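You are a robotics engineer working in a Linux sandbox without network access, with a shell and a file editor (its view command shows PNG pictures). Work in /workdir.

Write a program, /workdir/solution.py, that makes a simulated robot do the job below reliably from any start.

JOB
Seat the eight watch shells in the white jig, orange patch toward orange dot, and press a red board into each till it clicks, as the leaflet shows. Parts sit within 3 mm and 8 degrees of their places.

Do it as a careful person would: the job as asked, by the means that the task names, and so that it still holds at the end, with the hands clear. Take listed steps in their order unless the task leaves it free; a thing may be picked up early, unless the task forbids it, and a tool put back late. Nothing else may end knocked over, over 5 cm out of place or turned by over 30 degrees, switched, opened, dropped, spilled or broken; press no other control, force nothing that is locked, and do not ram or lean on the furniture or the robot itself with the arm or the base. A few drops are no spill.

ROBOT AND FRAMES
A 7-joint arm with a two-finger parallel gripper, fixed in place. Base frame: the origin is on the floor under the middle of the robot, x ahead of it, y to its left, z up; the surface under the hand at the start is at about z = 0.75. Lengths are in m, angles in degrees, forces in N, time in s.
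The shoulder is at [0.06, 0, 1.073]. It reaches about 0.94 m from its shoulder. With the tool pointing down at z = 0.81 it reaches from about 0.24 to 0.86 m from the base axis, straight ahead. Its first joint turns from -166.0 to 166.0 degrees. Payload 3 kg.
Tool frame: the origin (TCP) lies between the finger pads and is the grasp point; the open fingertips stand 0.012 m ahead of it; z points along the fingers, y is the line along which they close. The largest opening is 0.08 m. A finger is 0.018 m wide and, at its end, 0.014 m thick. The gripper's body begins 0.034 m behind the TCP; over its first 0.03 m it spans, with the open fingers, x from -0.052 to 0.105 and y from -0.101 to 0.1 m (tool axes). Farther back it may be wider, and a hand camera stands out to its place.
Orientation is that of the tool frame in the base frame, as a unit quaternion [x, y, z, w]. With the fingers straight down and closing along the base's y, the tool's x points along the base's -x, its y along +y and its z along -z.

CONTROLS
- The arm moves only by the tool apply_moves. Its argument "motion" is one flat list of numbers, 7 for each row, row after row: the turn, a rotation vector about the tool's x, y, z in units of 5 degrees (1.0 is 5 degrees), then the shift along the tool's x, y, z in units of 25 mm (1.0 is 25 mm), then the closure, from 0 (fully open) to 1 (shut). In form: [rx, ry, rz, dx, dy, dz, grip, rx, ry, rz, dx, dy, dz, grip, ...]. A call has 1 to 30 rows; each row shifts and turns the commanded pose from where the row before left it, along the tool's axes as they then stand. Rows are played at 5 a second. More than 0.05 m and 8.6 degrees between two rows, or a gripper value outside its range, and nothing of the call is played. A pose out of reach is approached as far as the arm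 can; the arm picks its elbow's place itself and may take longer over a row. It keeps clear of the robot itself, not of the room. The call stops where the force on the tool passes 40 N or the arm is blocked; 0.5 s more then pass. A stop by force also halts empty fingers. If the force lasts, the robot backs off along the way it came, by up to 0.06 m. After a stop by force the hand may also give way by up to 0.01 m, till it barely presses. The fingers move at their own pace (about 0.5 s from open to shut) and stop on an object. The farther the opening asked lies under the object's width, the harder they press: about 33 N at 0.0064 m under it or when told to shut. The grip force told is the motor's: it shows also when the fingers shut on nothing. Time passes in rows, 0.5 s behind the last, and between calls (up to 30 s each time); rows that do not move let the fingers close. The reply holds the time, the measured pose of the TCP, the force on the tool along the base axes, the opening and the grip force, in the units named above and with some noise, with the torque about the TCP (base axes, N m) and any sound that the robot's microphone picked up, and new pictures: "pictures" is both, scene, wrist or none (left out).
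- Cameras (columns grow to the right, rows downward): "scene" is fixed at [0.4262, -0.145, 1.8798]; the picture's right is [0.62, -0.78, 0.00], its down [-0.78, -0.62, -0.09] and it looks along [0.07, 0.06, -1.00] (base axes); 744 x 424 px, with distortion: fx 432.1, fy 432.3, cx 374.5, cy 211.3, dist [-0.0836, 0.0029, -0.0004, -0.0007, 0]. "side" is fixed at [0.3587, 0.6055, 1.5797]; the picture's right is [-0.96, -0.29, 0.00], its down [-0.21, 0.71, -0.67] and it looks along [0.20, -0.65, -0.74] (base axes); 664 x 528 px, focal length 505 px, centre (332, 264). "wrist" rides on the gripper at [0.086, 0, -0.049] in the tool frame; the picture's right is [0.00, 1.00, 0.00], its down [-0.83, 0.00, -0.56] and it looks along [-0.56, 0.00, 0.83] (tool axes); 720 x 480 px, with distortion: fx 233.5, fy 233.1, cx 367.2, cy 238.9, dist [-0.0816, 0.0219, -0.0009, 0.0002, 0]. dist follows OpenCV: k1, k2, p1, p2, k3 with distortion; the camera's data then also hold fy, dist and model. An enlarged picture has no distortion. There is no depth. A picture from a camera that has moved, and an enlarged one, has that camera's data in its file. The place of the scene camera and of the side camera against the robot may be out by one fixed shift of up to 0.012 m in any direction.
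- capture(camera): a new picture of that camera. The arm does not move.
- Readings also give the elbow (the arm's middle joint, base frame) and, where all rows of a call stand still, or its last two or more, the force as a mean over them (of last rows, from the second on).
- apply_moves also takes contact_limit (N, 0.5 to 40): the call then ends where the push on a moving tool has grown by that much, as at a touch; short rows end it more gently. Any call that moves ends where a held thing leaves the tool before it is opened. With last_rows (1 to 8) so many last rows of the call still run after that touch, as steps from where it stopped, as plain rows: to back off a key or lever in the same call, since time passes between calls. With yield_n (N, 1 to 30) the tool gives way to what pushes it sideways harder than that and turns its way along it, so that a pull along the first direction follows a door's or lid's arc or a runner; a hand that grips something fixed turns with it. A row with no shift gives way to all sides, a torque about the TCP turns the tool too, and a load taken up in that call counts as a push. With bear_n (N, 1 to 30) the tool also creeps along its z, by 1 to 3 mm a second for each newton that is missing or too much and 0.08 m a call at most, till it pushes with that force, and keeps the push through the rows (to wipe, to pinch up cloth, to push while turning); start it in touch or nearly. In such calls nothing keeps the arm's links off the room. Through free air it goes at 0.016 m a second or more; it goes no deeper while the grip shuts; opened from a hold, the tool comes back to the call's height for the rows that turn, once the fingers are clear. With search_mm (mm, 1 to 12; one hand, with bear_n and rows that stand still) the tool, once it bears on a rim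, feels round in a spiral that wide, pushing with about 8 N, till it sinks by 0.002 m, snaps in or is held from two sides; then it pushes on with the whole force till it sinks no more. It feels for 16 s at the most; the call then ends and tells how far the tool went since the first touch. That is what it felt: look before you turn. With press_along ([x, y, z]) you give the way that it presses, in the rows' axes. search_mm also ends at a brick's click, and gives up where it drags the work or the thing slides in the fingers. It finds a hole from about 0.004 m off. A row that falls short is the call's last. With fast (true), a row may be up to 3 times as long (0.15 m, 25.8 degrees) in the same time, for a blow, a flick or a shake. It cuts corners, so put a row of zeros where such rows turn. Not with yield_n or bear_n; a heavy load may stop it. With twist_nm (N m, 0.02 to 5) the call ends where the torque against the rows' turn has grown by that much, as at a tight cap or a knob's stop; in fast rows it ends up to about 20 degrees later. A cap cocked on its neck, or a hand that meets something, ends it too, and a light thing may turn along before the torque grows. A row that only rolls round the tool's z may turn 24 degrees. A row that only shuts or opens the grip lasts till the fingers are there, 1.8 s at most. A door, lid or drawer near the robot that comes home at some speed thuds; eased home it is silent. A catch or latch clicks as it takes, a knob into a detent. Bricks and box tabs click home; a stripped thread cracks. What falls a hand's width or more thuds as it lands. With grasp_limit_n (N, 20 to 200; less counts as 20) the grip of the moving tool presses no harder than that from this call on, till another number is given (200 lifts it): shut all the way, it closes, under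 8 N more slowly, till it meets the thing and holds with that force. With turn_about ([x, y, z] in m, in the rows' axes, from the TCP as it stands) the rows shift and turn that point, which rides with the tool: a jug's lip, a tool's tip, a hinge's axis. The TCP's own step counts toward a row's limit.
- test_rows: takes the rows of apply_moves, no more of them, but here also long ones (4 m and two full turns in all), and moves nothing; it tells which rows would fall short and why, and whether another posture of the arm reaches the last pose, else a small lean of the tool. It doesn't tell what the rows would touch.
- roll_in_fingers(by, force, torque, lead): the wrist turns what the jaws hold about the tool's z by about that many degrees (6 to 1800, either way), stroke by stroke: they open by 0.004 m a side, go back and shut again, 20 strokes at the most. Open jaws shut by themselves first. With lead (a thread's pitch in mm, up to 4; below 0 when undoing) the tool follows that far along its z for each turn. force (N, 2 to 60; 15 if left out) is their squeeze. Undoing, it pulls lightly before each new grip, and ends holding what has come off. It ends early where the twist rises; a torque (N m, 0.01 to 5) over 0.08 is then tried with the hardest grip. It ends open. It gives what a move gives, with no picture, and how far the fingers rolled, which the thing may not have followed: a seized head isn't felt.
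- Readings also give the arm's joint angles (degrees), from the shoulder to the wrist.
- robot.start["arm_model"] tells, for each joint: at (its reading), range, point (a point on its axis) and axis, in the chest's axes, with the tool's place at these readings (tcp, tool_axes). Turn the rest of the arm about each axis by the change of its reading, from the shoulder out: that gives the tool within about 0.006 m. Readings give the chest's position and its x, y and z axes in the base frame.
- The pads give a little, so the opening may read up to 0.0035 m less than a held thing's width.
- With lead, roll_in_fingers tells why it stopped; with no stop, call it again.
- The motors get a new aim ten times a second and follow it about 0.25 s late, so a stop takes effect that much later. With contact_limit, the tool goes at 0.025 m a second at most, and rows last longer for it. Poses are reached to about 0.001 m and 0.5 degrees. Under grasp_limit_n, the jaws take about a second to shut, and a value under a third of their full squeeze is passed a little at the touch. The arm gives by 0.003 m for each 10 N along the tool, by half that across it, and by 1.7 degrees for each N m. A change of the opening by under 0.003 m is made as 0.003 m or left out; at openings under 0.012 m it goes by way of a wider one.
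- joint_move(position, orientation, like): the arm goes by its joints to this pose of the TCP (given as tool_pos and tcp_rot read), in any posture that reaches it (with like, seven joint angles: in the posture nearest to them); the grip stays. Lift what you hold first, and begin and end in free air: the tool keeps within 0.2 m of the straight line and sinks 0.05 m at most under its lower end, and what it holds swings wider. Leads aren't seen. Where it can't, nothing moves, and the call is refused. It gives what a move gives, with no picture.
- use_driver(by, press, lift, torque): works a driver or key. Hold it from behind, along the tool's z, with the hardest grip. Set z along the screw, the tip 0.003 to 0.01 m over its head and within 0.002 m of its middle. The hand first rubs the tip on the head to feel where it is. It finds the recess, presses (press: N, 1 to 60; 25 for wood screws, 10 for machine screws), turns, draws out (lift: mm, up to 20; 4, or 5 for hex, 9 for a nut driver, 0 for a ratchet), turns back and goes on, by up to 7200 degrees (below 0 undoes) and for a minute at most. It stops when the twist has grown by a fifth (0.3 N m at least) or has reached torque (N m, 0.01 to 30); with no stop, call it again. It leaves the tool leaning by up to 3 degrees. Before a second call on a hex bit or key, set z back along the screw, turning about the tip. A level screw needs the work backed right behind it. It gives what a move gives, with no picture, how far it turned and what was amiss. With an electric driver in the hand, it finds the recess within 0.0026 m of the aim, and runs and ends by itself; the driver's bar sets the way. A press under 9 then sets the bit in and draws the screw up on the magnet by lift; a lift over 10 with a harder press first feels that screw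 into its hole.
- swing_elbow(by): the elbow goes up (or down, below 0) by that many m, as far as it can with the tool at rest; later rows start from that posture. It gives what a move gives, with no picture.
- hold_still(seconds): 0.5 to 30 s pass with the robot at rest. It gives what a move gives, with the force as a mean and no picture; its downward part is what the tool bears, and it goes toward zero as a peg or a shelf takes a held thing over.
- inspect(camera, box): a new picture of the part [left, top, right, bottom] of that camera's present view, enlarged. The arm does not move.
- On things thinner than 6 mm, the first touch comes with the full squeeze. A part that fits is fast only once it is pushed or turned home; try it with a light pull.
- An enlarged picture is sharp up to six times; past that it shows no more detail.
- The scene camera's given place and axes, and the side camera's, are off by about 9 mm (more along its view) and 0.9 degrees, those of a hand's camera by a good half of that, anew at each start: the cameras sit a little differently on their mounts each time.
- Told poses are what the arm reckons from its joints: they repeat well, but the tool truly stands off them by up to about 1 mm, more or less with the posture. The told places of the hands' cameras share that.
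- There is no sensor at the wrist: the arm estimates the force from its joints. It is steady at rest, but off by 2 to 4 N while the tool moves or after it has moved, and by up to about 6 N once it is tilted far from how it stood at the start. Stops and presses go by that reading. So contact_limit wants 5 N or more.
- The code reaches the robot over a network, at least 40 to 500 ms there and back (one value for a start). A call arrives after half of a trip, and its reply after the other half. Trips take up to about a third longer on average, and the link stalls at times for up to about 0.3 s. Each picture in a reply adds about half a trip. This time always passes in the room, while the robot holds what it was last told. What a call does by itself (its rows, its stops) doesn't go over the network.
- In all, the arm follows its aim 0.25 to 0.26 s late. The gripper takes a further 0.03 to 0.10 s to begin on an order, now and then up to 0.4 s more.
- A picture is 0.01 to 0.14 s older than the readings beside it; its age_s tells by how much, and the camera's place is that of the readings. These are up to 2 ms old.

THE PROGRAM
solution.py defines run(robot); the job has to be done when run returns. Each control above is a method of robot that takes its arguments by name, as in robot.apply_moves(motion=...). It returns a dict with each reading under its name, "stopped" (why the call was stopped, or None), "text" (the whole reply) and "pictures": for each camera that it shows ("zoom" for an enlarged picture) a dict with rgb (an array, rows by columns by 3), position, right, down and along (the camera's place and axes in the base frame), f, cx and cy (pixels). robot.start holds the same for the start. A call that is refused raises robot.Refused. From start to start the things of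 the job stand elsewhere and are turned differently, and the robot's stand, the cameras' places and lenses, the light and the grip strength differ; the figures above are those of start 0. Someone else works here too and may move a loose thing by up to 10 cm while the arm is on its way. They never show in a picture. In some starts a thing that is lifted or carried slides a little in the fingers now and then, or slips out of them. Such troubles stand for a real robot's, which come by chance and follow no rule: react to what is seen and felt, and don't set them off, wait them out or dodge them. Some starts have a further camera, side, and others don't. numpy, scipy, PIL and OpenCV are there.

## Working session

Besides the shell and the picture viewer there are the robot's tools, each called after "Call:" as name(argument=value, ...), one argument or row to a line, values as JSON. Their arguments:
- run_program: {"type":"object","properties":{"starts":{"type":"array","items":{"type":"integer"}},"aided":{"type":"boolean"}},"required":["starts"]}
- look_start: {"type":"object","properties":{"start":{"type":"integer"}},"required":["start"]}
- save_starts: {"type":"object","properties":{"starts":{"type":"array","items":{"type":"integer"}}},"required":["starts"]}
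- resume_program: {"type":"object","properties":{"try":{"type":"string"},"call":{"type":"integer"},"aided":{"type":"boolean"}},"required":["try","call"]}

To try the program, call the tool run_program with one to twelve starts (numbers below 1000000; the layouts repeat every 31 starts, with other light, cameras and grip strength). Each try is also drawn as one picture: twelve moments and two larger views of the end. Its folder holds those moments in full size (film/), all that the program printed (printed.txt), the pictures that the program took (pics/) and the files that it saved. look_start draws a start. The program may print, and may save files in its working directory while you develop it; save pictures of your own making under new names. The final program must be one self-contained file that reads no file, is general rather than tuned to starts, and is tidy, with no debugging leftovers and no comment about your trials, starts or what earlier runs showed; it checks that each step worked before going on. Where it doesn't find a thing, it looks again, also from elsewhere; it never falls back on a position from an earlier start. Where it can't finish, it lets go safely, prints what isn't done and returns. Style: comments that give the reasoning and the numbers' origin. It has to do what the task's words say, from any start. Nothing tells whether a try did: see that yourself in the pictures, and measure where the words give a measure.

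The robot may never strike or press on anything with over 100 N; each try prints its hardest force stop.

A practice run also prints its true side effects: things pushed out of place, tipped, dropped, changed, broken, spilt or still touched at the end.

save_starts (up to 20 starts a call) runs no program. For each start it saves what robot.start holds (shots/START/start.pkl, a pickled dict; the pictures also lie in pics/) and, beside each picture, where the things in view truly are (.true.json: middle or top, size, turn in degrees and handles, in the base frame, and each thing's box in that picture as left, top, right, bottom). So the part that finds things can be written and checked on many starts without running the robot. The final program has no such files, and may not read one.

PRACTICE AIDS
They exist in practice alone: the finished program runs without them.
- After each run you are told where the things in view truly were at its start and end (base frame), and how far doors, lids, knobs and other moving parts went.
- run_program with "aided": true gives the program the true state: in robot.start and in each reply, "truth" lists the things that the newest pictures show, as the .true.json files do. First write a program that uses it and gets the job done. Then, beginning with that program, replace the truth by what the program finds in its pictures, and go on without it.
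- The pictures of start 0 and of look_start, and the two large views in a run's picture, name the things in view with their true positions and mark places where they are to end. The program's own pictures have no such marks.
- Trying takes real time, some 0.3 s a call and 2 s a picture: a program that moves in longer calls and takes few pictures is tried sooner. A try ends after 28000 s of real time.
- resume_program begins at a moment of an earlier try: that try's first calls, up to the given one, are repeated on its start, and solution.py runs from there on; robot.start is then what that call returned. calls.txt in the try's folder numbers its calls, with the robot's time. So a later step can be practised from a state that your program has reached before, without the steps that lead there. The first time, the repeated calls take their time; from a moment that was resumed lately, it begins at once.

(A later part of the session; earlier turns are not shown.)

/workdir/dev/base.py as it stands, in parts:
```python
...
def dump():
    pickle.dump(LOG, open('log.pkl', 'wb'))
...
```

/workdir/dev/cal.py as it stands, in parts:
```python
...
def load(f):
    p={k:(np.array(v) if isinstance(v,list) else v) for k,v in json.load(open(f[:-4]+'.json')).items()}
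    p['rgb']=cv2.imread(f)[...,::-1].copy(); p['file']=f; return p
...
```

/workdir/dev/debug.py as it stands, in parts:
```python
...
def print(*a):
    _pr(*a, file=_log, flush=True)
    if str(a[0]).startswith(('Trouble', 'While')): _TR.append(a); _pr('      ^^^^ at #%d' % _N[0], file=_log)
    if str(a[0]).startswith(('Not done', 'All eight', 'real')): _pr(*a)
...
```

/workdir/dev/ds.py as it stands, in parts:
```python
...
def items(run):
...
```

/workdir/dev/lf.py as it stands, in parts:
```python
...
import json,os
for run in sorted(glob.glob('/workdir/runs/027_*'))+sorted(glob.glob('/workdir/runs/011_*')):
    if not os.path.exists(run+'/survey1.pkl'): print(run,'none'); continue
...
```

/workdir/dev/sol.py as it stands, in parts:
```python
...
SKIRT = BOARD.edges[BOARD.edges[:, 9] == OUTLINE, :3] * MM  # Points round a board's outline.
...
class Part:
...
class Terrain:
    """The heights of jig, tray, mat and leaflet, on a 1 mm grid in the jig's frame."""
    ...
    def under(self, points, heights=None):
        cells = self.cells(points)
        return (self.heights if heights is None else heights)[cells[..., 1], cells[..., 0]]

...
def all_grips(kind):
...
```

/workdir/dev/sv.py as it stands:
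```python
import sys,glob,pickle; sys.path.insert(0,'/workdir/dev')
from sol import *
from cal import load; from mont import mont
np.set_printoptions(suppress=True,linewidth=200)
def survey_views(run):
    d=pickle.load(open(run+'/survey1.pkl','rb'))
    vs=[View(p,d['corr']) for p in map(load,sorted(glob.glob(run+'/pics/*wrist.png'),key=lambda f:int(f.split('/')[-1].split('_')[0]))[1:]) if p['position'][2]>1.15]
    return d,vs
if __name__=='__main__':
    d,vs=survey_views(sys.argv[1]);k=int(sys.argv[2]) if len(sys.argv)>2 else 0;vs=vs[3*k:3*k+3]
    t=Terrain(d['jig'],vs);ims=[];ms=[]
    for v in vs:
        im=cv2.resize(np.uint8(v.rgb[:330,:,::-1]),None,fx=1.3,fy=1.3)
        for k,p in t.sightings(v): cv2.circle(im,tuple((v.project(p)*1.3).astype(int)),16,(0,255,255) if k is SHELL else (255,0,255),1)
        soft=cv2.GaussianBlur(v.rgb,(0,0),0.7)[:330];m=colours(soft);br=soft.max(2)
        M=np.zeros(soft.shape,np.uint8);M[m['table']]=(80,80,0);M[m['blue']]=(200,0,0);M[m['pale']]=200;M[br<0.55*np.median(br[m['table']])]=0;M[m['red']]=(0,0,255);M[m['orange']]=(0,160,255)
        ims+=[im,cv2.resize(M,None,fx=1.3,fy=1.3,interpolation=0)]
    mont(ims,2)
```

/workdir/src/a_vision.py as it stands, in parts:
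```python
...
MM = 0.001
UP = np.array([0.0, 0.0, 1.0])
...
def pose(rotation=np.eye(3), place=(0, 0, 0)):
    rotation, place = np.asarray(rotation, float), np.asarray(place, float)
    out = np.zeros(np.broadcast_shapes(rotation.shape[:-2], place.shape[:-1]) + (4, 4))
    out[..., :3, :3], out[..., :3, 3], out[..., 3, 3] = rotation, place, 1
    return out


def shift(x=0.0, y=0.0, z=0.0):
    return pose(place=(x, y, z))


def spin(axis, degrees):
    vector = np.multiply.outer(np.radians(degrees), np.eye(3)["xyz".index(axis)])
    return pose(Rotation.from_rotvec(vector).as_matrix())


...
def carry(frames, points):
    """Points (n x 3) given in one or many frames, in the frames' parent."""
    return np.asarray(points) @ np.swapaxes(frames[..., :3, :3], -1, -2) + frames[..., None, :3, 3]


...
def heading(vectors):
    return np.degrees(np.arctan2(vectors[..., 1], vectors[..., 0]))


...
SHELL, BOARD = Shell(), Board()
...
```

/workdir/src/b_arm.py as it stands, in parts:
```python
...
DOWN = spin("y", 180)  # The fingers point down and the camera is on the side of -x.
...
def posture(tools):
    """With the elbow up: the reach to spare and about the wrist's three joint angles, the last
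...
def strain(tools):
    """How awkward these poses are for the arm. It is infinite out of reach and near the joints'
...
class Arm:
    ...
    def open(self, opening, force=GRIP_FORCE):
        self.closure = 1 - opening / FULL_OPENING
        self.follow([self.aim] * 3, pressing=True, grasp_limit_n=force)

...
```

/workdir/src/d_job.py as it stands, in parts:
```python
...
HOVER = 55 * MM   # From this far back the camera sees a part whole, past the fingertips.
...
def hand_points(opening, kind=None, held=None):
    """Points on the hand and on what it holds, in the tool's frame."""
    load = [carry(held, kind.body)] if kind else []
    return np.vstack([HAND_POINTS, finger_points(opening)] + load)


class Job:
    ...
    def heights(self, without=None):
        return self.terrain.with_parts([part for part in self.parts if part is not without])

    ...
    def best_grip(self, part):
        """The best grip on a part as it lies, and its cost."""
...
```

View /tmp/m.png

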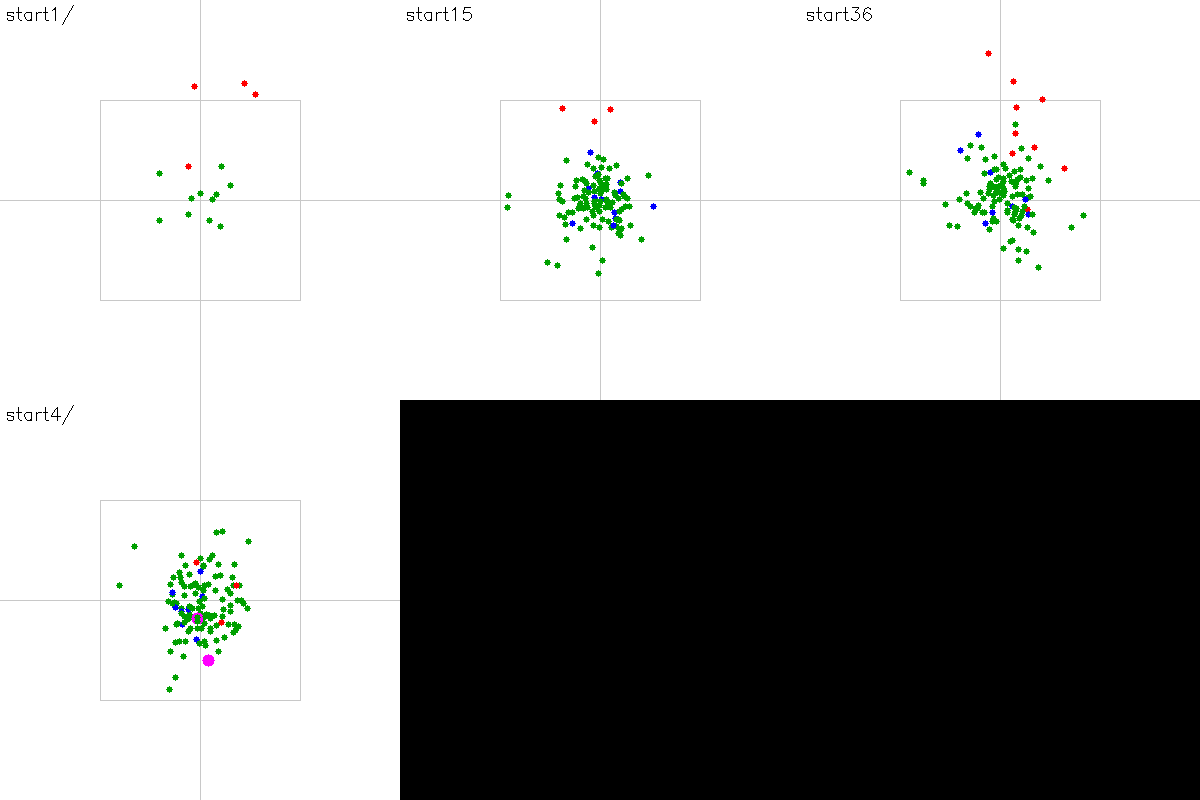

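```bash
cd /workdir/dev && cat > mc.py <<'E'
from sv import *
import json,os,time
def setup(run):
    d,vs=survey_views(run); jig=d['jig']
    job=Job.__new__(Job); job.jig=jig; job.terrain=Terrain(jig,vs[:3]); job.parts=[]; job.failed_grips=[]
    class A: tool=jig@shift(0,-.1,.3)@spin('z',90)@DOWN
    job.arm=A(); job.grips=GR
    return job
GR={k:all_grips(k) for k in (SHELL,BOARD)}
if __name__=='__main__':
    print(len(GR[BOARD]))
    job=setup('/workdir/runs/027_start15')
    part=Part(BOARD,shift(.8283,-.1548,.7501)@spin('z',-1.3))
    grips=GR[BOARD]; tools=part.pose@np.array([g.tool for g in grips])
    st=np.maximum(strain(tools),strain(tools@shift(z=-HOVER))); print('reachable',np.isfinite(st).sum())
    h=job.heights()
    way_in = pose(place=np.outer((0, -0.012, -HOVER), UP))
    res=[]
    for i in range(len(grips)):
        P=carry(tools[i]@way_in,hand_points(grips[i].opening)).reshape(-1,3)
        pen=job.terrain.under(P,h)-P[:,2]
        res.append(((pen>1.5*MM).sum(),i,hand_points(grips[i].opening)[np.argmax(pen)%len(hand_points(0))]*1000))
    res.sort(key=lambda r:r[0])
    for n,i,p in [r for r in res if np.isfinite(st[r[1]])][:8]: print(n,p,st[i].round(),tools[i][:3,2].round(2),tools[i][:3,0].round(2),np.round(posture(tools[i]),3))
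    print()
    for n,i,p in res[:12]: print(n,p,st[i].round(),tools[i][:3,2].round(2),tools[i][:3,0].round(2),np.round(posture(tools[i]),3))
    # where boards lie
    for s in range(16):
        tr=json.load(open(f'/workdir/shots/{s}/pics/000_scene.true.json'))
        print(s,[(round(t['centre'][0],2),round(t['centre'][1],2),int(t['yaw'])) for t in tr['things'] if 'board' in t['name']])
E
python3 mc.py
```

```text
550
reachable 47
2 [-54.         -14.85714286 -60.        ] 31.0 [ 0.12  0.19 -0.98] [-0.3  -0.93 -0.21] [  0.005   6.174  59.854 -46.882]
6 [-54.         -29.71428571 -60.        ] 32.0 [ 0.09  0.09 -0.99] [-0.31 -0.95 -0.11] [  0.004   2.937  61.029 -42.154]
75 [107.  17. -34.] 32.0 [ 0.18  0.38 -0.91] [0.27 0.87 0.41] [  0.004  11.962  60.308 124.351]
109 [100.5  17.  -34. ] 31.0 [ 0.15  0.28 -0.95] [0.28 0.91 0.31] [  0.005   9.296  59.64  128.516]
120 [ -21. -102.  -32.] 34.0 [ 0.04 -0.1  -0.99] [ 0.08 -0.99  0.1 ] [  0.002   2.463  62.388 -56.959]
140 [107.  17. -34.] 31.0 [ 0.12  0.19 -0.98] [0.3  0.93 0.21] [  0.005   6.174  59.854 133.118]
157 [  3. 102. -32.] 34.0 [ 0.05 -0.04 -1.  ] [-0.28  0.96 -0.05] [  0.002   0.81   62.371 108.992]
169 [  -3. -102.  -32.] 34.0 [ 0.05 -0.04 -1.  ] [ 0.28 -0.96  0.05] [  0.002   0.81   62.371 -71.008]

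0 [ 68.  17. -34.] inf [-0.09  0.44 -0.89] [-0.27  0.85  0.45] [-0.053  1.881 84.848 96.513]
0 [ 74.5  17.  -34. ] inf [-0.15  0.61 -0.78] [-0.24  0.74  0.63] [-0.08   1.921 86.109 94.119]
0 [ -9.         -22.11262882  12.        ] inf [-0.17  0.69 -0.71] [-0.23  0.67  0.71] [-0.093  4.948 81.046 93.378]
1 [ 68.  17. -34.] inf [-0.12  0.53 -0.84] [-0.26  0.8   0.54] [-0.066  0.342 89.207 95.159]
1 [ 81.  17. -34.] inf [-0.03  0.67 -0.74] [-0.08  0.74  0.67] [ -0.061   0.748  88.707 101.841]
1 [-54.          14.85714286 -60.        ] inf [-0.32  0.3  -0.9 ] [-0.23 -0.94 -0.24] [ -0.093   1.081  84.544 -49.789]
1 [-54.   0. -60.] inf [-0.06  0.27 -0.96] [-0.15 -0.95 -0.26] [ -0.035   2.484  78.951 -55.136]
1 [-54.   0. -60.] inf [-0.01  0.23 -0.97] [-0.34 -0.92 -0.21] [ -0.021   3.098  74.682 -43.158]
1 [-54.         -14.85714286 -60.        ] inf [ 0.07  0.25 -0.96] [-0.1  -0.96 -0.26] [ -0.008   4.872  70.192 -58.283]
2 [ 21. 102. -32.] inf [-0.31  0.67 -0.67] [-0.35  0.58  0.74] [-0.125  8.983 72.34  84.701]
2 [ 81.  17. -34.] inf [-0.27  0.66 -0.7 ] [-0.14  0.7   0.7 ] [-0.113  7.075 75.946 98.856]
2 [-54.          29.71428571 -60.        ] inf [-0.36  0.36 -0.86] [-0.45 -0.87 -0.18] [ -0.108   2.242  80.464 -36.475]
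0 [(0.51, -0.21, -50), (0.66, -0.53, 76), (0.71, -0.46, -17), (0.58, -0.42, 114), (0.64, -0.18, 157), (0.55, -0.52, 18), (0.74, -0.09, 39), (0.75, -0.27, 145)]
1 [(0.47, -0.22, 15), (0.84, -0.28, 73), (0.48, -0.01, -16), (0.64, -0.15, 78), (0.75, -0.07, 47), (0.51, -0.1, -162), (0.74, -0.39, -15), (0.53, -0.34, -132)]
2 [(0.81, -0.42, 76), (0.53, -0.07, -155), (0.64, -0.14, -37), (0.73, -0.17, -32), (0.56, 0.03, 30), (0.52, -0.23, 53), (0.7, -0.33, -21), (0.68, -0.01, 157)]
3 [(0.6, 0.55, 104), (0.71, 0.05, -97), (0.91, 0.21, -101), (0.63, 0.47, 145), (0.59, 0.28, -166), (0.67, 0.12, 127), (0.63, 0.36, -179), (0.79, 0.3, 13)]
4 [(0.42, -0.23, -67), (0.45, -0.45, 81), (0.41, -0.31, -132), (0.53, -0.07, -54), (0.58, -0.47, -12), (0.53, -0.34, 19), (0.72, -0.08, -38), (0.63, -0.19, 95)]
5 [(0.61, -0.17, -105), (0.53, -0.42, -136), (0.5, 0.0, 112), (0.66, -0.47, -87), (0.67, -0.32, 130), (0.7, -0.1, 57), (0.84, -0.44, 158), (0.75, -0.23, 108)]
6 [(0.48, -0.09, 173), (0.58, -0.42, 79), (0.68, -0.27, -129), (0.69, -0.37, 143), (0.72, -0.02, -158), (0.56, -0.13, 63), (0.77, -0.42, -90), (0.63, -0.09, -120)]
7 [(0.49, -0.03, -43), (0.82, -0.21, 91), (0.83, -0.12, -100), (0.76, 0.07, 68), (0.51, -0.22, -39), (0.74, -0.08, -109), (0.72, 0.18, 61), (0.64, -0.12, -173)]
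8 [(0.69, -0.09, 7), (0.73, -0.16, -106), (0.64, -0.02, -4), (0.64, -0.25, 154), (0.7, -0.41, 105), (0.89, -0.27, 153), (0.54, -0.14, 38), (0.78, -0.04, -91)]
9 [(0.73, 0.01, -128), (0.82, -0.18, -63), (0.63, -0.13, -25), (0.64, -0.29, -94), (0.72, 0.2, 130), (0.46, -0.03, 46), (0.46, -0.25, -89), (0.47, -0.14, 165)]
10 [(0.73, -0.22, -21), (0.44, -0.17, -19), (0.72, 0.13, -166), (0.68, -0.3, -82), (0.71, 0.2, 6), (0.84, -0.21, -79), (0.64, 0.0, 27), (0.47, -0.09, 67)]
11 [(0.61, -0.37, 1), (0.72, -0.46, 144), (0.85, -0.33, 74), (0.51, -0.12, -93), (0.78, -0.32, 105), (0.44, -0.17, 29), (0.67, -0.21, -147), (0.52, -0.37, 124)]
12 [(0.48, -0.36, -91), (0.59, -0.11, -169), (0.45, -0.06, -41), (0.74, -0.5, 3), (0.64, -0.5, -23), (0.85, -0.32, -171), (0.83, -0.39, 75), (0.7, -0.34, 123)]
13 [(0.52, -0.04, -145), (0.67, -0.33, 78), (0.49, -0.18, -110), (0.77, 0.1, -89), (0.71, -0.24, 134), (0.63, -0.01, 111), (0.88, -0.18, -56), (0.51, -0.26, 74)]
14 [(0.53, -0.52, 0), (0.55, -0.09, 95), (0.51, -0.19, 62), (0.67, -0.35, -138), (0.7, -0.08, 106), (0.54, -0.44, 151), (0.45, -0.39, -6), (0.67, -0.43, 88)]
15 [(0.55, -0.35, 22), (0.78, -0.36, 133), (0.49, 0.05, -25), (0.47, -0.11, -100), (0.48, -0.25, 78), (0.83, -0.16, -1), (0.65, -0.09, 99), (0.67, -0.32, 40)]
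```

```bash
cd /workdir/dev && cat > mc2.py <<'E'
from mc import *
runs={}
for r in sorted(glob.glob('/workdir/runs/011_*'))+sorted(glob.glob('/workdir/runs/027_*')):
    s=int(r.split('start')[-1])
    if s<16: runs[s]=r
import pickle
out={}
for s,r in sorted(runs.items()):
    job=setup(r)
    tr=json.load(open(f'/workdir/shots/{s}/pics/000_scene.true.json'))
    B=np.array([t['centre'] for t in tr['things'] if 'board' in t['name']])
    L=carry(inv(job.jig),B)
    print(s,'jig',job.jig[:2,3].round(3),'blue',[(carry(inv(job.jig),[b[:3,3]])[0,:2].round(3),round(heading((inv(job.jig)@b)[:3,0]))) for b in job.terrain.blue],'x',L[:,0].min().round(2),L[:,0].max().round(2),'y',L[:,1].min().round(2),L[:,1].max().round(2),'r',norm(B[:,:2],axis=1).max().round(3))
    out[s]=(job.jig,job.terrain,L)
pickle.dump(out,open('/tmp/terr.pkl','wb'))
im=np.full((700,1100,3),255,np.uint8)
for s,(j,t,L) in out.items():
    for p in L: cv2.putText(im,str(s),(int(300+p[0]*1000),int(350-p[1]*1000)),0,0.35,(0,0,0),1)
cv2.rectangle(im,(150,274),(450,434),(255,0,0),1)
cv2.imwrite('/tmp/m.png',im)
E
python3 mc2.py
```

```text
0 jig [ 0.61  -0.047] blue [(array([-0.351, -0.023]), 118), (array([0.317, 0.023]), -95)] x 0.04 0.48 y -0.1 0.14 r 0.844
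1 jig [0.61  0.053] blue [(array([-0.356, -0.008]), -112), (array([0.327, 0.04 ]), 90)] x 0.06 0.44 y -0.14 0.23 r 0.885
2 jig [0.66  0.054] blue [(array([-0.298, -0.077]), 107), (array([0.326, 0.039]), -90)] x 0.02 0.47 y -0.14 0.15 r 0.91
3 jig [0.535 0.469] blue [(array([-0.353,  0.003]), 101), (array([ 0.37 , -0.012]), 85)] x -0.01 0.44 y -0.17 0.11 r 0.935
4 jig [0.61  0.003] blue [(array([-0.31 , -0.071]), 104), (array([ 0.344, -0.072]), 91)] x 0.07 0.47 y -0.2 0.11 r 0.746
5 jig [0.61  0.003] blue [(array([-0.344,  0.11 ]), -91), (array([0.363, 0.068]), -90)] x -0.0 0.47 y -0.11 0.23 r 0.947
6 jig [0.61  0.054] blue [(array([-0.363, -0.071]), -104), (array([0.31 , 0.038]), -95)] x 0.08 0.47 y -0.14 0.16 r 0.878
7 jig [0.61  0.153] blue [(array([-0.359, -0.055]), -103), (array([0.349, 0.026]), -91)] x -0.02 0.37 y -0.12 0.22 r 0.849
8 jig [0.66  0.053] blue [(array([-0.266, -0.026]), 94), (array([0.345, 0.012]), 92)] x 0.07 0.46 y -0.12 0.23 r 0.933
9 jig [0.611 0.152] blue [(array([-0.344, -0.05 ]), 119), (array([0.336, 0.11 ]), -92)] x -0.05 0.44 y -0.15 0.21 r 0.843
10 jig [0.61  0.154] blue [(array([-0.335, -0.005]), -101), (array([0.359, 0.079]), 96)] x -0.04 0.45 y -0.17 0.23 r 0.863
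11 jig [0.61  0.003] blue [(array([-0.304,  0.025]), 95), (array([0.29 , 0.035]), 96)] x 0.13 0.47 y -0.17 0.24 r 0.912
12 jig [ 0.61  -0.047] blue [(array([-0.306, -0.075]), -92), (array([0.328, 0.04 ]), 90)] x 0.01 0.45 y -0.16 0.24 r 0.915
13 jig [0.659 0.152] blue [(array([-0.355,  0.002]), 96), (array([ 0.37 , -0.025]), 95)] x 0.05 0.49 y -0.17 0.22 r 0.895
14 jig [ 0.61  -0.048] blue [(array([-0.287, -0.053]), 117), (array([0.325, 0.044]), -90)] x 0.04 0.47 y -0.16 0.09 r 0.796
15 jig [0.61  0.103] blue [(array([-0.353, -0.014]), -92), (array([0.327, 0.04 ]), 90)] x 0.05 0.47 y -0.14 0.22 r 0.864
```

View /tmp/m.png

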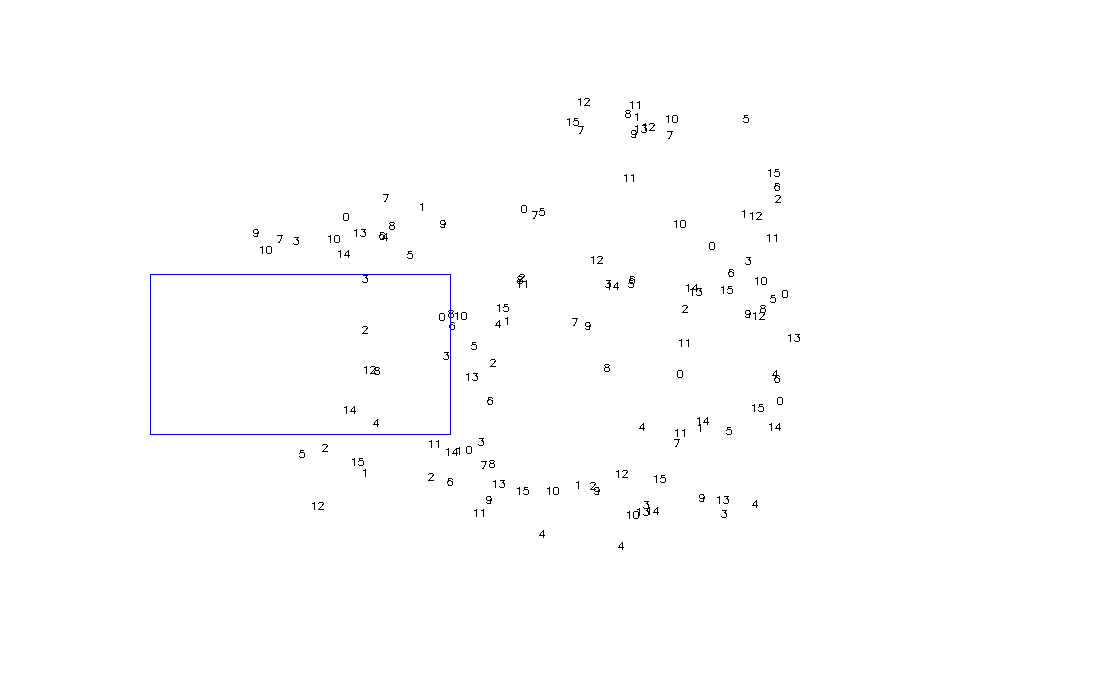

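```bash
cd /workdir/dev && cat > mc3.py <<'E'
from mc import *
import pickle
out=pickle.load(open('/tmp/terr.pkl','rb'))
rng=np.random.default_rng(0)
def mkjob(s):
    jig,t,L=out[s]
    job=Job.__new__(Job); job.jig=jig; job.terrain=t; job.parts=[]; job.failed_grips=[]
    class A: tool=jig@shift(0,-.1,.3)@spin('z',90)@DOWN
    job.arm=A(); job.grips=GR
    return job
def cases():
    for s,(jig,t,L) in out.items():
        for p in L:
            c=carry(jig,[p])[0]
            if not (p[1]>0.08 or norm(c[:2])>0.8): continue
            for yaw in range(0,360,20):
                f=shift(c[0],c[1],t.table)@spin('z',yaw+rng.uniform(0,20))@shift(-.007,.008)
                f[2,3]=t.under(carry(f,SKIRT)).max()
                if f[2,3]>t.table+0.005: f[2,3]=t.under(f[None,:3,3])[0]
                yield s,tuple(c[:2].round(2)),f
if __name__=='__main__':
    res={};t0=time.time()
    for s,c,f in cases():
        g,cost=mkjob(s).best_grip(Part(BOARD,f))
        res.setdefault((s,c),[]).append(cost)
    tot=0
    for k,v in res.items():
        v=np.array(v); tot+=np.mean(~np.isfinite(v))
        if v.max()>130: print(k[0],np.array(k[1]),'r %.2f'%norm(k[1]),' '.join('%3.0f'%x for x in v))
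    print('expected infeasible boards in 16 layouts',tot,time.time()-t0)
E
python3 mc3.py
```

```text
0 [ 0.66 -0.53] r 0.85  16  13  11  12  34  11  10   9  10  17  35  41  86  83 137 149  87  56
0 [ 0.74 -0.09] r 0.75 107  22  11  12  14  19  36  25  12   7   7   5   5   6  57  57 141 143
1 [ 0.84 -0.28] r 0.89 inf inf inf 128  44  19  10   9  12  18  39  51  81 112 150 194 199 inf
1 [ 0.75 -0.06] r 0.75 106  55  55  12  14  35  36  16   8   7   6   6   4   8  26 106 155 inf
2 [ 0.81 -0.42] r 0.91 113  76  45  19  72  26  29  39  47  45  56  91 171 189 inf inf inf inf
3 [0.6  0.55] r 0.81 195 inf inf  93  63  18  19  16  85  77  92 122  81  80   8   8  65 133
3 [0.91 0.21] r 0.93 inf inf 173 136  67  93  85  41  46  81  85  70  74 130 170 inf inf inf
4 [ 0.72 -0.08] r 0.72  72  42  11  12  14  18  74  68  67  67  47   5   5   4   6  81 104 142
5 [ 0.7 -0.1] r 0.71  56  10  11  16  78 116 132 inf inf inf  67  64  10   5   5  46  51  67
5 [ 0.84 -0.44] r 0.95 inf inf 121  65  78  69 105 inf 126 124 118 inf inf inf inf inf inf inf
5 [ 0.75 -0.23] r 0.78 131  70  57  17  30  35  16  11   8   7   6   5   7   8  30  47  69 115
6 [ 0.77 -0.42] r 0.88  67  20  15  12  42  24  10   9  12  18  43  53  88 133 158 193 149 144
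7 [ 0.83 -0.12] r 0.84 inf inf inf inf 277  62  58   9   8   8  45  84  96  77  77 104 114 131
7 [0.76 0.07] r 0.76 inf 117  69  34  28  15  38  37  10   9   8   7   6  44  99 inf inf inf
7 [ 0.74 -0.08] r 0.74 135  84  57  15  14  14  36  17  12   7   6   5   4   5   7  28  39  48
7 [0.72 0.18] r 0.74  73  65  11  12  12  75  87  93  68  66  65   5   5   4  50  80 130 111
8 [ 0.89 -0.27] r 0.93 inf inf inf inf 147 102  56  96  85 100 inf inf inf inf inf inf inf inf
8 [ 0.78 -0.04] r 0.78 116  60  14  15  12  25  45  31  27   9   6   6   5   6  64 106 132 177
9 [0.73 0.01] r 0.73  95  22  11  12  14  13  31  31  15   9   6   6   5   4  11  55 125 144
9 [ 0.82 -0.18] r 0.84  86 109 138  77  12  39  22   9   8   7   8  29  59  77  69 107 102  97
10 [0.72 0.13] r 0.73  82  68  11  12  12  18  95  71  67  66  66   9   5   4  45  68 140 164
10 [0.71 0.2 ] r 0.74  73  19  11  12  14  83  96 147 inf 201  66  65   8   4   7  65  89 115
10 [ 0.84 -0.21] r 0.87  89  97  90  53  30  37  37   9  32  24  27  23  41  70 106 129 141 126
11 [ 0.72 -0.46] r 0.85  24  13  11  12  36  22  11   9  10  11  30  50  64  94 111 153 124  89
11 [ 0.85 -0.33] r 0.91 inf inf inf inf  90  64  17  36  45  47  48  66 136 158 inf inf inf inf
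12 [ 0.74 -0.5 ] r 0.89 100  36  18  28  45  22  12  22  25  38  43  83 134 138 215 inf inf 142
12 [ 0.85 -0.32] r 0.91 inf inf inf 178 122  93  49  56  65  97 145 276 178 187 inf inf inf inf
12 [ 0.83 -0.39] r 0.92 inf inf inf inf  70  45  30  43  52  48  59  78 163 inf inf inf inf inf
13 [0.77 0.1 ] r 0.78 124  51  14  12  12  12  48  71  67  67  10   6   5   6  47 109 110 216
13 [ 0.88 -0.18] r 0.90 inf inf inf  60  24  56  16   9  10  27  33  47  91 116 131 181 209 inf
14 [ 0.7  -0.08] r 0.70  14  10  11  11  19  94 133 266 inf inf  97  64   4   4   5  15  52  50
15 [ 0.78 -0.36] r 0.86  86  17  11  12  32  37  10   9  10  11  19  48  79  91 120 157 142 102
15 [ 0.84 -0.16] r 0.86 inf inf inf inf inf 126  50   9   8  22  58  86  97  68  79  90 139 176
expected infeasible boards in 16 layouts 4.833333333333333 38.48035025596619
```

```bash
cd /workdir/dev && cat > mc4.py <<'E'
from mc3 import *
BOARD.grips=BOARD.grips+[(BOARD.battery[:3,1],16*MM,100)]
GR[BOARD]=all_grips(BOARD); print(len(GR[BOARD]))
res={};t0=time.time()
for s,c,f in cases():
    g,cost=mkjob(s).best_grip(Part(BOARD,f))
    res.setdefault((s,c),[]).append((cost,g.width>0.01 if g else 0))
tot=0
for k,v in res.items():
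    v=np.array(v); tot+=np.mean(~np.isfinite(v[:,0]))
    if v[:,0].max()>150: print(k[0],np.array(k[1]),'r %.2f'%norm(k[1]),' '.join('%3.0f%s'%(x,'e' if e else ' ') for x,e in v))
print('expected infeasible boards in 16 layouts',tot,time.time()-t0)
E
python3 mc4.py; grep -n "grips\b\|grips =" ../src_011/a_vision.py
```

```text
1131
1 [ 0.84 -0.28] r 0.89 195e 190e 179e 128   44   19   10    9   12   18   39   51   81  112  150  194  197e 205e
2 [ 0.81 -0.42] r 0.91 113   76   45   19   72   26   29   39   47   45   56   91  171  189  208e 193e 220e 233e
3 [0.6  0.55] r 0.81 159e 124e 124e  93   63   18   19   16   85   77   92  122   81   80    8    8   65  133 
3 [0.91 0.21] r 0.93 271e 322e 173  136   67   93   85   41   46   81   85   70   74  130  170  inf  291e 274e
5 [ 0.7 -0.1] r 0.71  56   10   11   16   78  116  132  inf  inf  357e  67   64   10    5    5   46   51   67 
5 [ 0.84 -0.44] r 0.95 inf  inf  121   65   78   69  105  188e 126  124  118  inf  inf  inf  inf  inf  inf  inf 
6 [ 0.77 -0.42] r 0.88  67   20   15   12   42   24   10    9   12   18   43   53   88  133  158  155e 149  144 
7 [ 0.83 -0.12] r 0.84 241e 206e 179e 201e 163e  62   58    9    8    8   45   84   96   77   77  104  114  131 
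7 [0.76 0.07] r 0.76 161e 117   69   34   28   15   38   37   10    9    8    7    6   44   99  201e 182e 124e
8 [ 0.89 -0.27] r 0.93 inf  inf  inf  inf  147  102   56   96   85  100  242e inf  inf  inf  inf  inf  inf  inf 
10 [0.71 0.2 ] r 0.74  73   19   11   12   14   83   96  147  inf  201   66   65    8    4    7   65   89  103e
11 [ 0.85 -0.33] r 0.91 257e 236e 255e 201e  90   64   17   36   45   47   48   66  136  158  256e 272e 299e 269e
12 [ 0.74 -0.5 ] r 0.89 100   36   18   28   45   22   12   22   25   38   43   83  134  138  172e 165e 174e 142 
12 [ 0.85 -0.32] r 0.91 304e 289e inf  178  122   93   49   56   65   97  145  234e 178  187  inf  inf  inf  inf 
12 [ 0.83 -0.39] r 0.92 246e 244e 256e 218e  70   45   30   43   52   48   59   78  163  261e 246e 252e 257e 256e
13 [ 0.88 -0.18] r 0.90 228e 186e 193e  60   24   56   16    9   10   27   33   47   91  116  131  181  209  254e
14 [ 0.7  -0.08] r 0.70  14   10   11   11   19   94  133  266  inf  inf   97   64    4    4    5   15   52   50 
15 [ 0.84 -0.16] r 0.86 314e inf  240e 240e 199e 126   50    9    8   22   58   86   97   68   79   90  139  176 
expected infeasible boards in 16 layouts 1.777777777777778 45.10176491737366
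211:    lie grip_depth ahead of the TCP. grips: closing axis, width and cost, the one that it is
241:    grips = ((0, 1, 0), 32 * MM, 0), ((1, 0, 0), 38 * MM, 30)
272:    grips = ((0, 1, 0), 16 * MM, 0), (battery[:3, 0], 3.6 * MM, 40)
```

```bash
cd /workdir/dev && cat ed.py && cat debug.py && cat t6.py && cat t6b.py && sed -n 300,320p ../src/a_vision.py
```

```text
A='/workdir/src/a_vision.py'; B='/workdir/src/b_arm.py'; C='/workdir/src/c_place.py'; J='/workdir/src/d_job.py'
def sub(f,a,b,n=1):
    s=open(f).read(); assert s.count(a)==n,(f,a,s.count(a)); open(f,'w').write(s.replace(a,b))
def between(f,a,b,new):
    s=open(f).read(); assert s.count(a)==1,(a,s.count(a)); i=s.index(a); j=s.index(b,i+1) if b else len(s); open(f,'w').write(s[:i]+new+s[j:])


# ======== practice-only logging ========
import time as _time, traceback as _tb, pickle as _pk
np.set_printoptions(suppress=True, linewidth=200)
_J = []
_calls = open('readings.txt', 'w')
_pr, _log, _TR = print, open('log.txt', 'w'), []
def print(*a):
    _pr(*a, file=_log, flush=True)
    if str(a[0]).startswith(('Trouble', 'While')): _TR.append(a); _pr('      ^^^^ at #%d' % _N[0], file=_log)
    if str(a[0]).startswith(('Not done', 'All eight', 'real')): _pr(*a)
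def _t(): return '%6.1f' % _J[0].arm.reading['time_s'] if _J else ''
def _p(T): return 'None' if T is None else '%s yaw %.1f tilt %.1f' % ((T[:3,3]*1000).round(1), heading(T[:3,0]), tilt(T))
_N = [0]
def _wrap(cls, name, after=None, before=None):
    f = getattr(cls, name) if isinstance(cls, type) else cls[name]
    def g(*a, **k):
        if before: print(_t(), '#%d' % _N[0], name, '>', before(*a, **k))
        r = f(*a, **k)
        if after:
            s = after(r, *a, **k)
            if s is not None: print(_t(), '#%d' % _N[0], '  ', name, s)
        return r
    if isinstance(cls, type): setattr(cls, name, g)
    else: cls[name] = g
_S = [0]
_rf = refine
def refine(*a, **k):
    r = _rf(*a, **k); _S[0] = max(_S[0], r[0]); return r
def _share():
    s = _S[0]; _S[0] = 0; return 'share %.2f' % s
_wrap(Job, '__init__', lambda r, s, robot: _J.append(s))
_wrap(Job, 'fill', before=lambda s, k, n: '======== %s %d' % (k.name, n))
_wrap(Job, 'look_at', lambda r, s, k, p, **kw: '%s near %s: %s %s' % (k.name, p.round(3), _p(r), _share()))
_wrap(Job, 'look_again', lambda r, s, k, g, *a: '%s: %s %s | vs guess %s' % (k.name, _p(r), _share(), '' if r is None else _p(inv(g) @ r)))
_wrap(Job, 'pick', lambda r, s, parts: 'held %s w %.1f joints %s' % (_p(inv(s.load.pose) @ DOWN), s.arm.opening*1000, s.arm.reading['joint angles']))
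_wrap(Job, 'set_aside', lambda r, s: _p(r.pose), before=lambda s: 'ASIDE')
_wrap(Job, 'find_seat', lambda r, s, k, n: 'vs nest ' + _p(inv(s.jig @ NESTS[n]) @ r) + str(s.arm.reading['joint angles']))
_wrap(Job, 'note', lambda r, s, k, f: None if r is None or r.nest is None else 'IN NEST %d %s %s' % (r.nest, k.name, _p(inv(s.jig @ NESTS[r.nest]) @ f)))
def _sv(r, s):
    h = s.heights(); cv2.imwrite('map%d.png' % s.surveys, np.uint8(np.clip((h - s.terrain.table) * 7000 + 30, 0, 255))[::-1])
    _pk.dump(dict(jig=s.jig, corr=s.arm.correction, heights=cv2.imencode('.png', np.uint16(s.terrain.heights*10000))[1], parts=[(p.kind.name, p.pose, p.nest) for p in s.parts]), open('survey%d.pkl' % s.surveys, 'wb'))
    return 'SURVEY blue %s leaflet %s parts %s' % ([_p(b) for b in s.terrain.blue], None if s.terrain.leaflet is None else s.terrain.leaflet[:2].round(3).tolist(), Counter(p.kind.name for p in s.parts))
_wrap(Job, 'survey', _sv)
_wrap(Arm, 'feel', lambda r, s, g, *a, **k: 'left %s F %s %s' % (((s.tool[:3,3]-g[:3,3])*1000).round(1), s.reading['ft_force'], s.reading['stopped'] or ''))
def _fo(r, s, poses, pressing=False, **k):
    R = s.reading
    if R['stopped'] or R.get('heard'): return 'stopped=%s heard=%s F %s at %s j %s' % (R['stopped'], R.get('heard'), R['ft_force'], R['tool_pos'], R['joint angles'])
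_wrap(Arm, 'follow', _fo)
_wrap(globals(), 'spot_jig', lambda r, v: _p(r))
def _cal(r, views, jig):
    out = 'corr %s %s jig %s' % (Rotation.from_matrix(r[0][:3,:3]).as_rotvec(degrees=True).round(2), (r[0][:3,3]*1000).round(2), _p(r[1]))
    for v in views:
        d = measure_dots(v, r[1]); m = dot_misses(v, r[1], d).reshape(-1, 2)
        out += '\n      %d dots' % len(d) + ('' if not d else ' mean %s sd %s' % (m.mean(0).round(2), m.std(0).round(2)))
    return out
_wrap(globals(), 'calibrate', _cal)
class _R:
    def __init__(s, r): s.r = r; s.start = r.start; s.Refused = r.Refused
    def __getattr__(s, n):
        def f(**k):
            r = getattr(s.r, n)(**k); _N[0] += 1
            _pr(_N[0], n, len(k.get('motion', [])) // 7, *[r.get(q) for q in ('tool_pos', 'tcp_rot', 'ft_force', 'gripper_width', 'gripper_force', 'joint angles', 'stopped')], file=_calls, flush=True)
            return r
        return f
_run = run
def run(robot):
    t = _time.time(); c = _time.process_time()
    _run(_R(robot)); print('real', round(_time.time() - t), 'cpu', round(_time.process_time() - c), 'troubles', len(_TR))
_wo = ways_out
def ways_out(L):
    r = _wo(L)
    if r: print('@@', _t(), 'WEDGED', _p(L), 'n', (L[:2,2]*57).round(1), [[(f.round().tolist(), t.round().tolist(), round(l*1000)) for f, t, l in w] for w in r[:2]])
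    return r
_ea = Arm.ease
def _ease(s, f, t, l):
    a, n = s.tool, _N[0]; _ea(s, f, t, l); R = _J[0].jig[:3, :3]
    print('@@', _t(), 'ease', (f @ R).round(), (t @ R).round(), 'calls', _N[0] - n, 'went', ((s.tool - a)[:3, 3] @ R / MM).round(1), 'turn %.0f' % apart(a, s.tool)[1], 'w %.1f' % (s.opening / MM), 'grip', s.reading['gripper_force'])
Arm.ease = _ease
_sg = Terrain.sightings
Terrain.sightings = lambda s, v: [(k, p) for k, p in _sg(s, v) if k is BOARD and np.all(abs(carry(inv(s.jig), [p])[0,:2]) < (0.17, 0.09))]
def _run(robot):
    job = Job(robot); job.find_jig(); job.survey()
    for _ in range(4):
        if not job.in_the_way(): break
        try:
            job.pick(job.in_the_way()); job.check_load(); job.set_aside(); print('@@ done')
        except Trouble as t:
            print('Trouble', t); job.free_hand(); job.survey()
SHELL, BOARD = Shell(), Board()
BOARD_TOP = 2.8 * MM  # Its highest pieces, which take the press.
CATCHES = 5.1 * MM    # How high it lies in its shell before the click.
# Shares of edges met: a right pose in plain view has over 0.7, a wrong one under 0.35.
FAIR_FIT, GOOD_FIT = 0.5, 0.7


def refine(view, kind, frame, reaches=(2.5, 1.5, 1.1, 0.6, 0.45, 0.45)):
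    """Draw a pose onto the edges in an enlarged picture, seeking them within ever smaller
    reaches (mm). Gives the share of edges that were met, and the pose."""
    share = 0.0
    for reach in reaches:
        eye = (inv(frame) @ view.pose)[:3, 3]
        points, normals, tints = kind.seen_edges(eye, rough=reach > 1)
        if eye[2] < 0.2 * norm(eye) or len(points) < 30:
            return 0.0, frame
        pixels = view.project(carry(frame, points))
        inside = view.shows(carry(frame, points)) & (sample(view.fingers, pixels[None])[0] < 0.5)
        along = unit(view.project(carry(frame, points + 1e-4 * np.cross(UP, normals))) - pixels)
        across = np.column_stack([-along[:, 1], along[:, 0]])
        per_mm = view.scale(frame[:3, 3]) * MM
```

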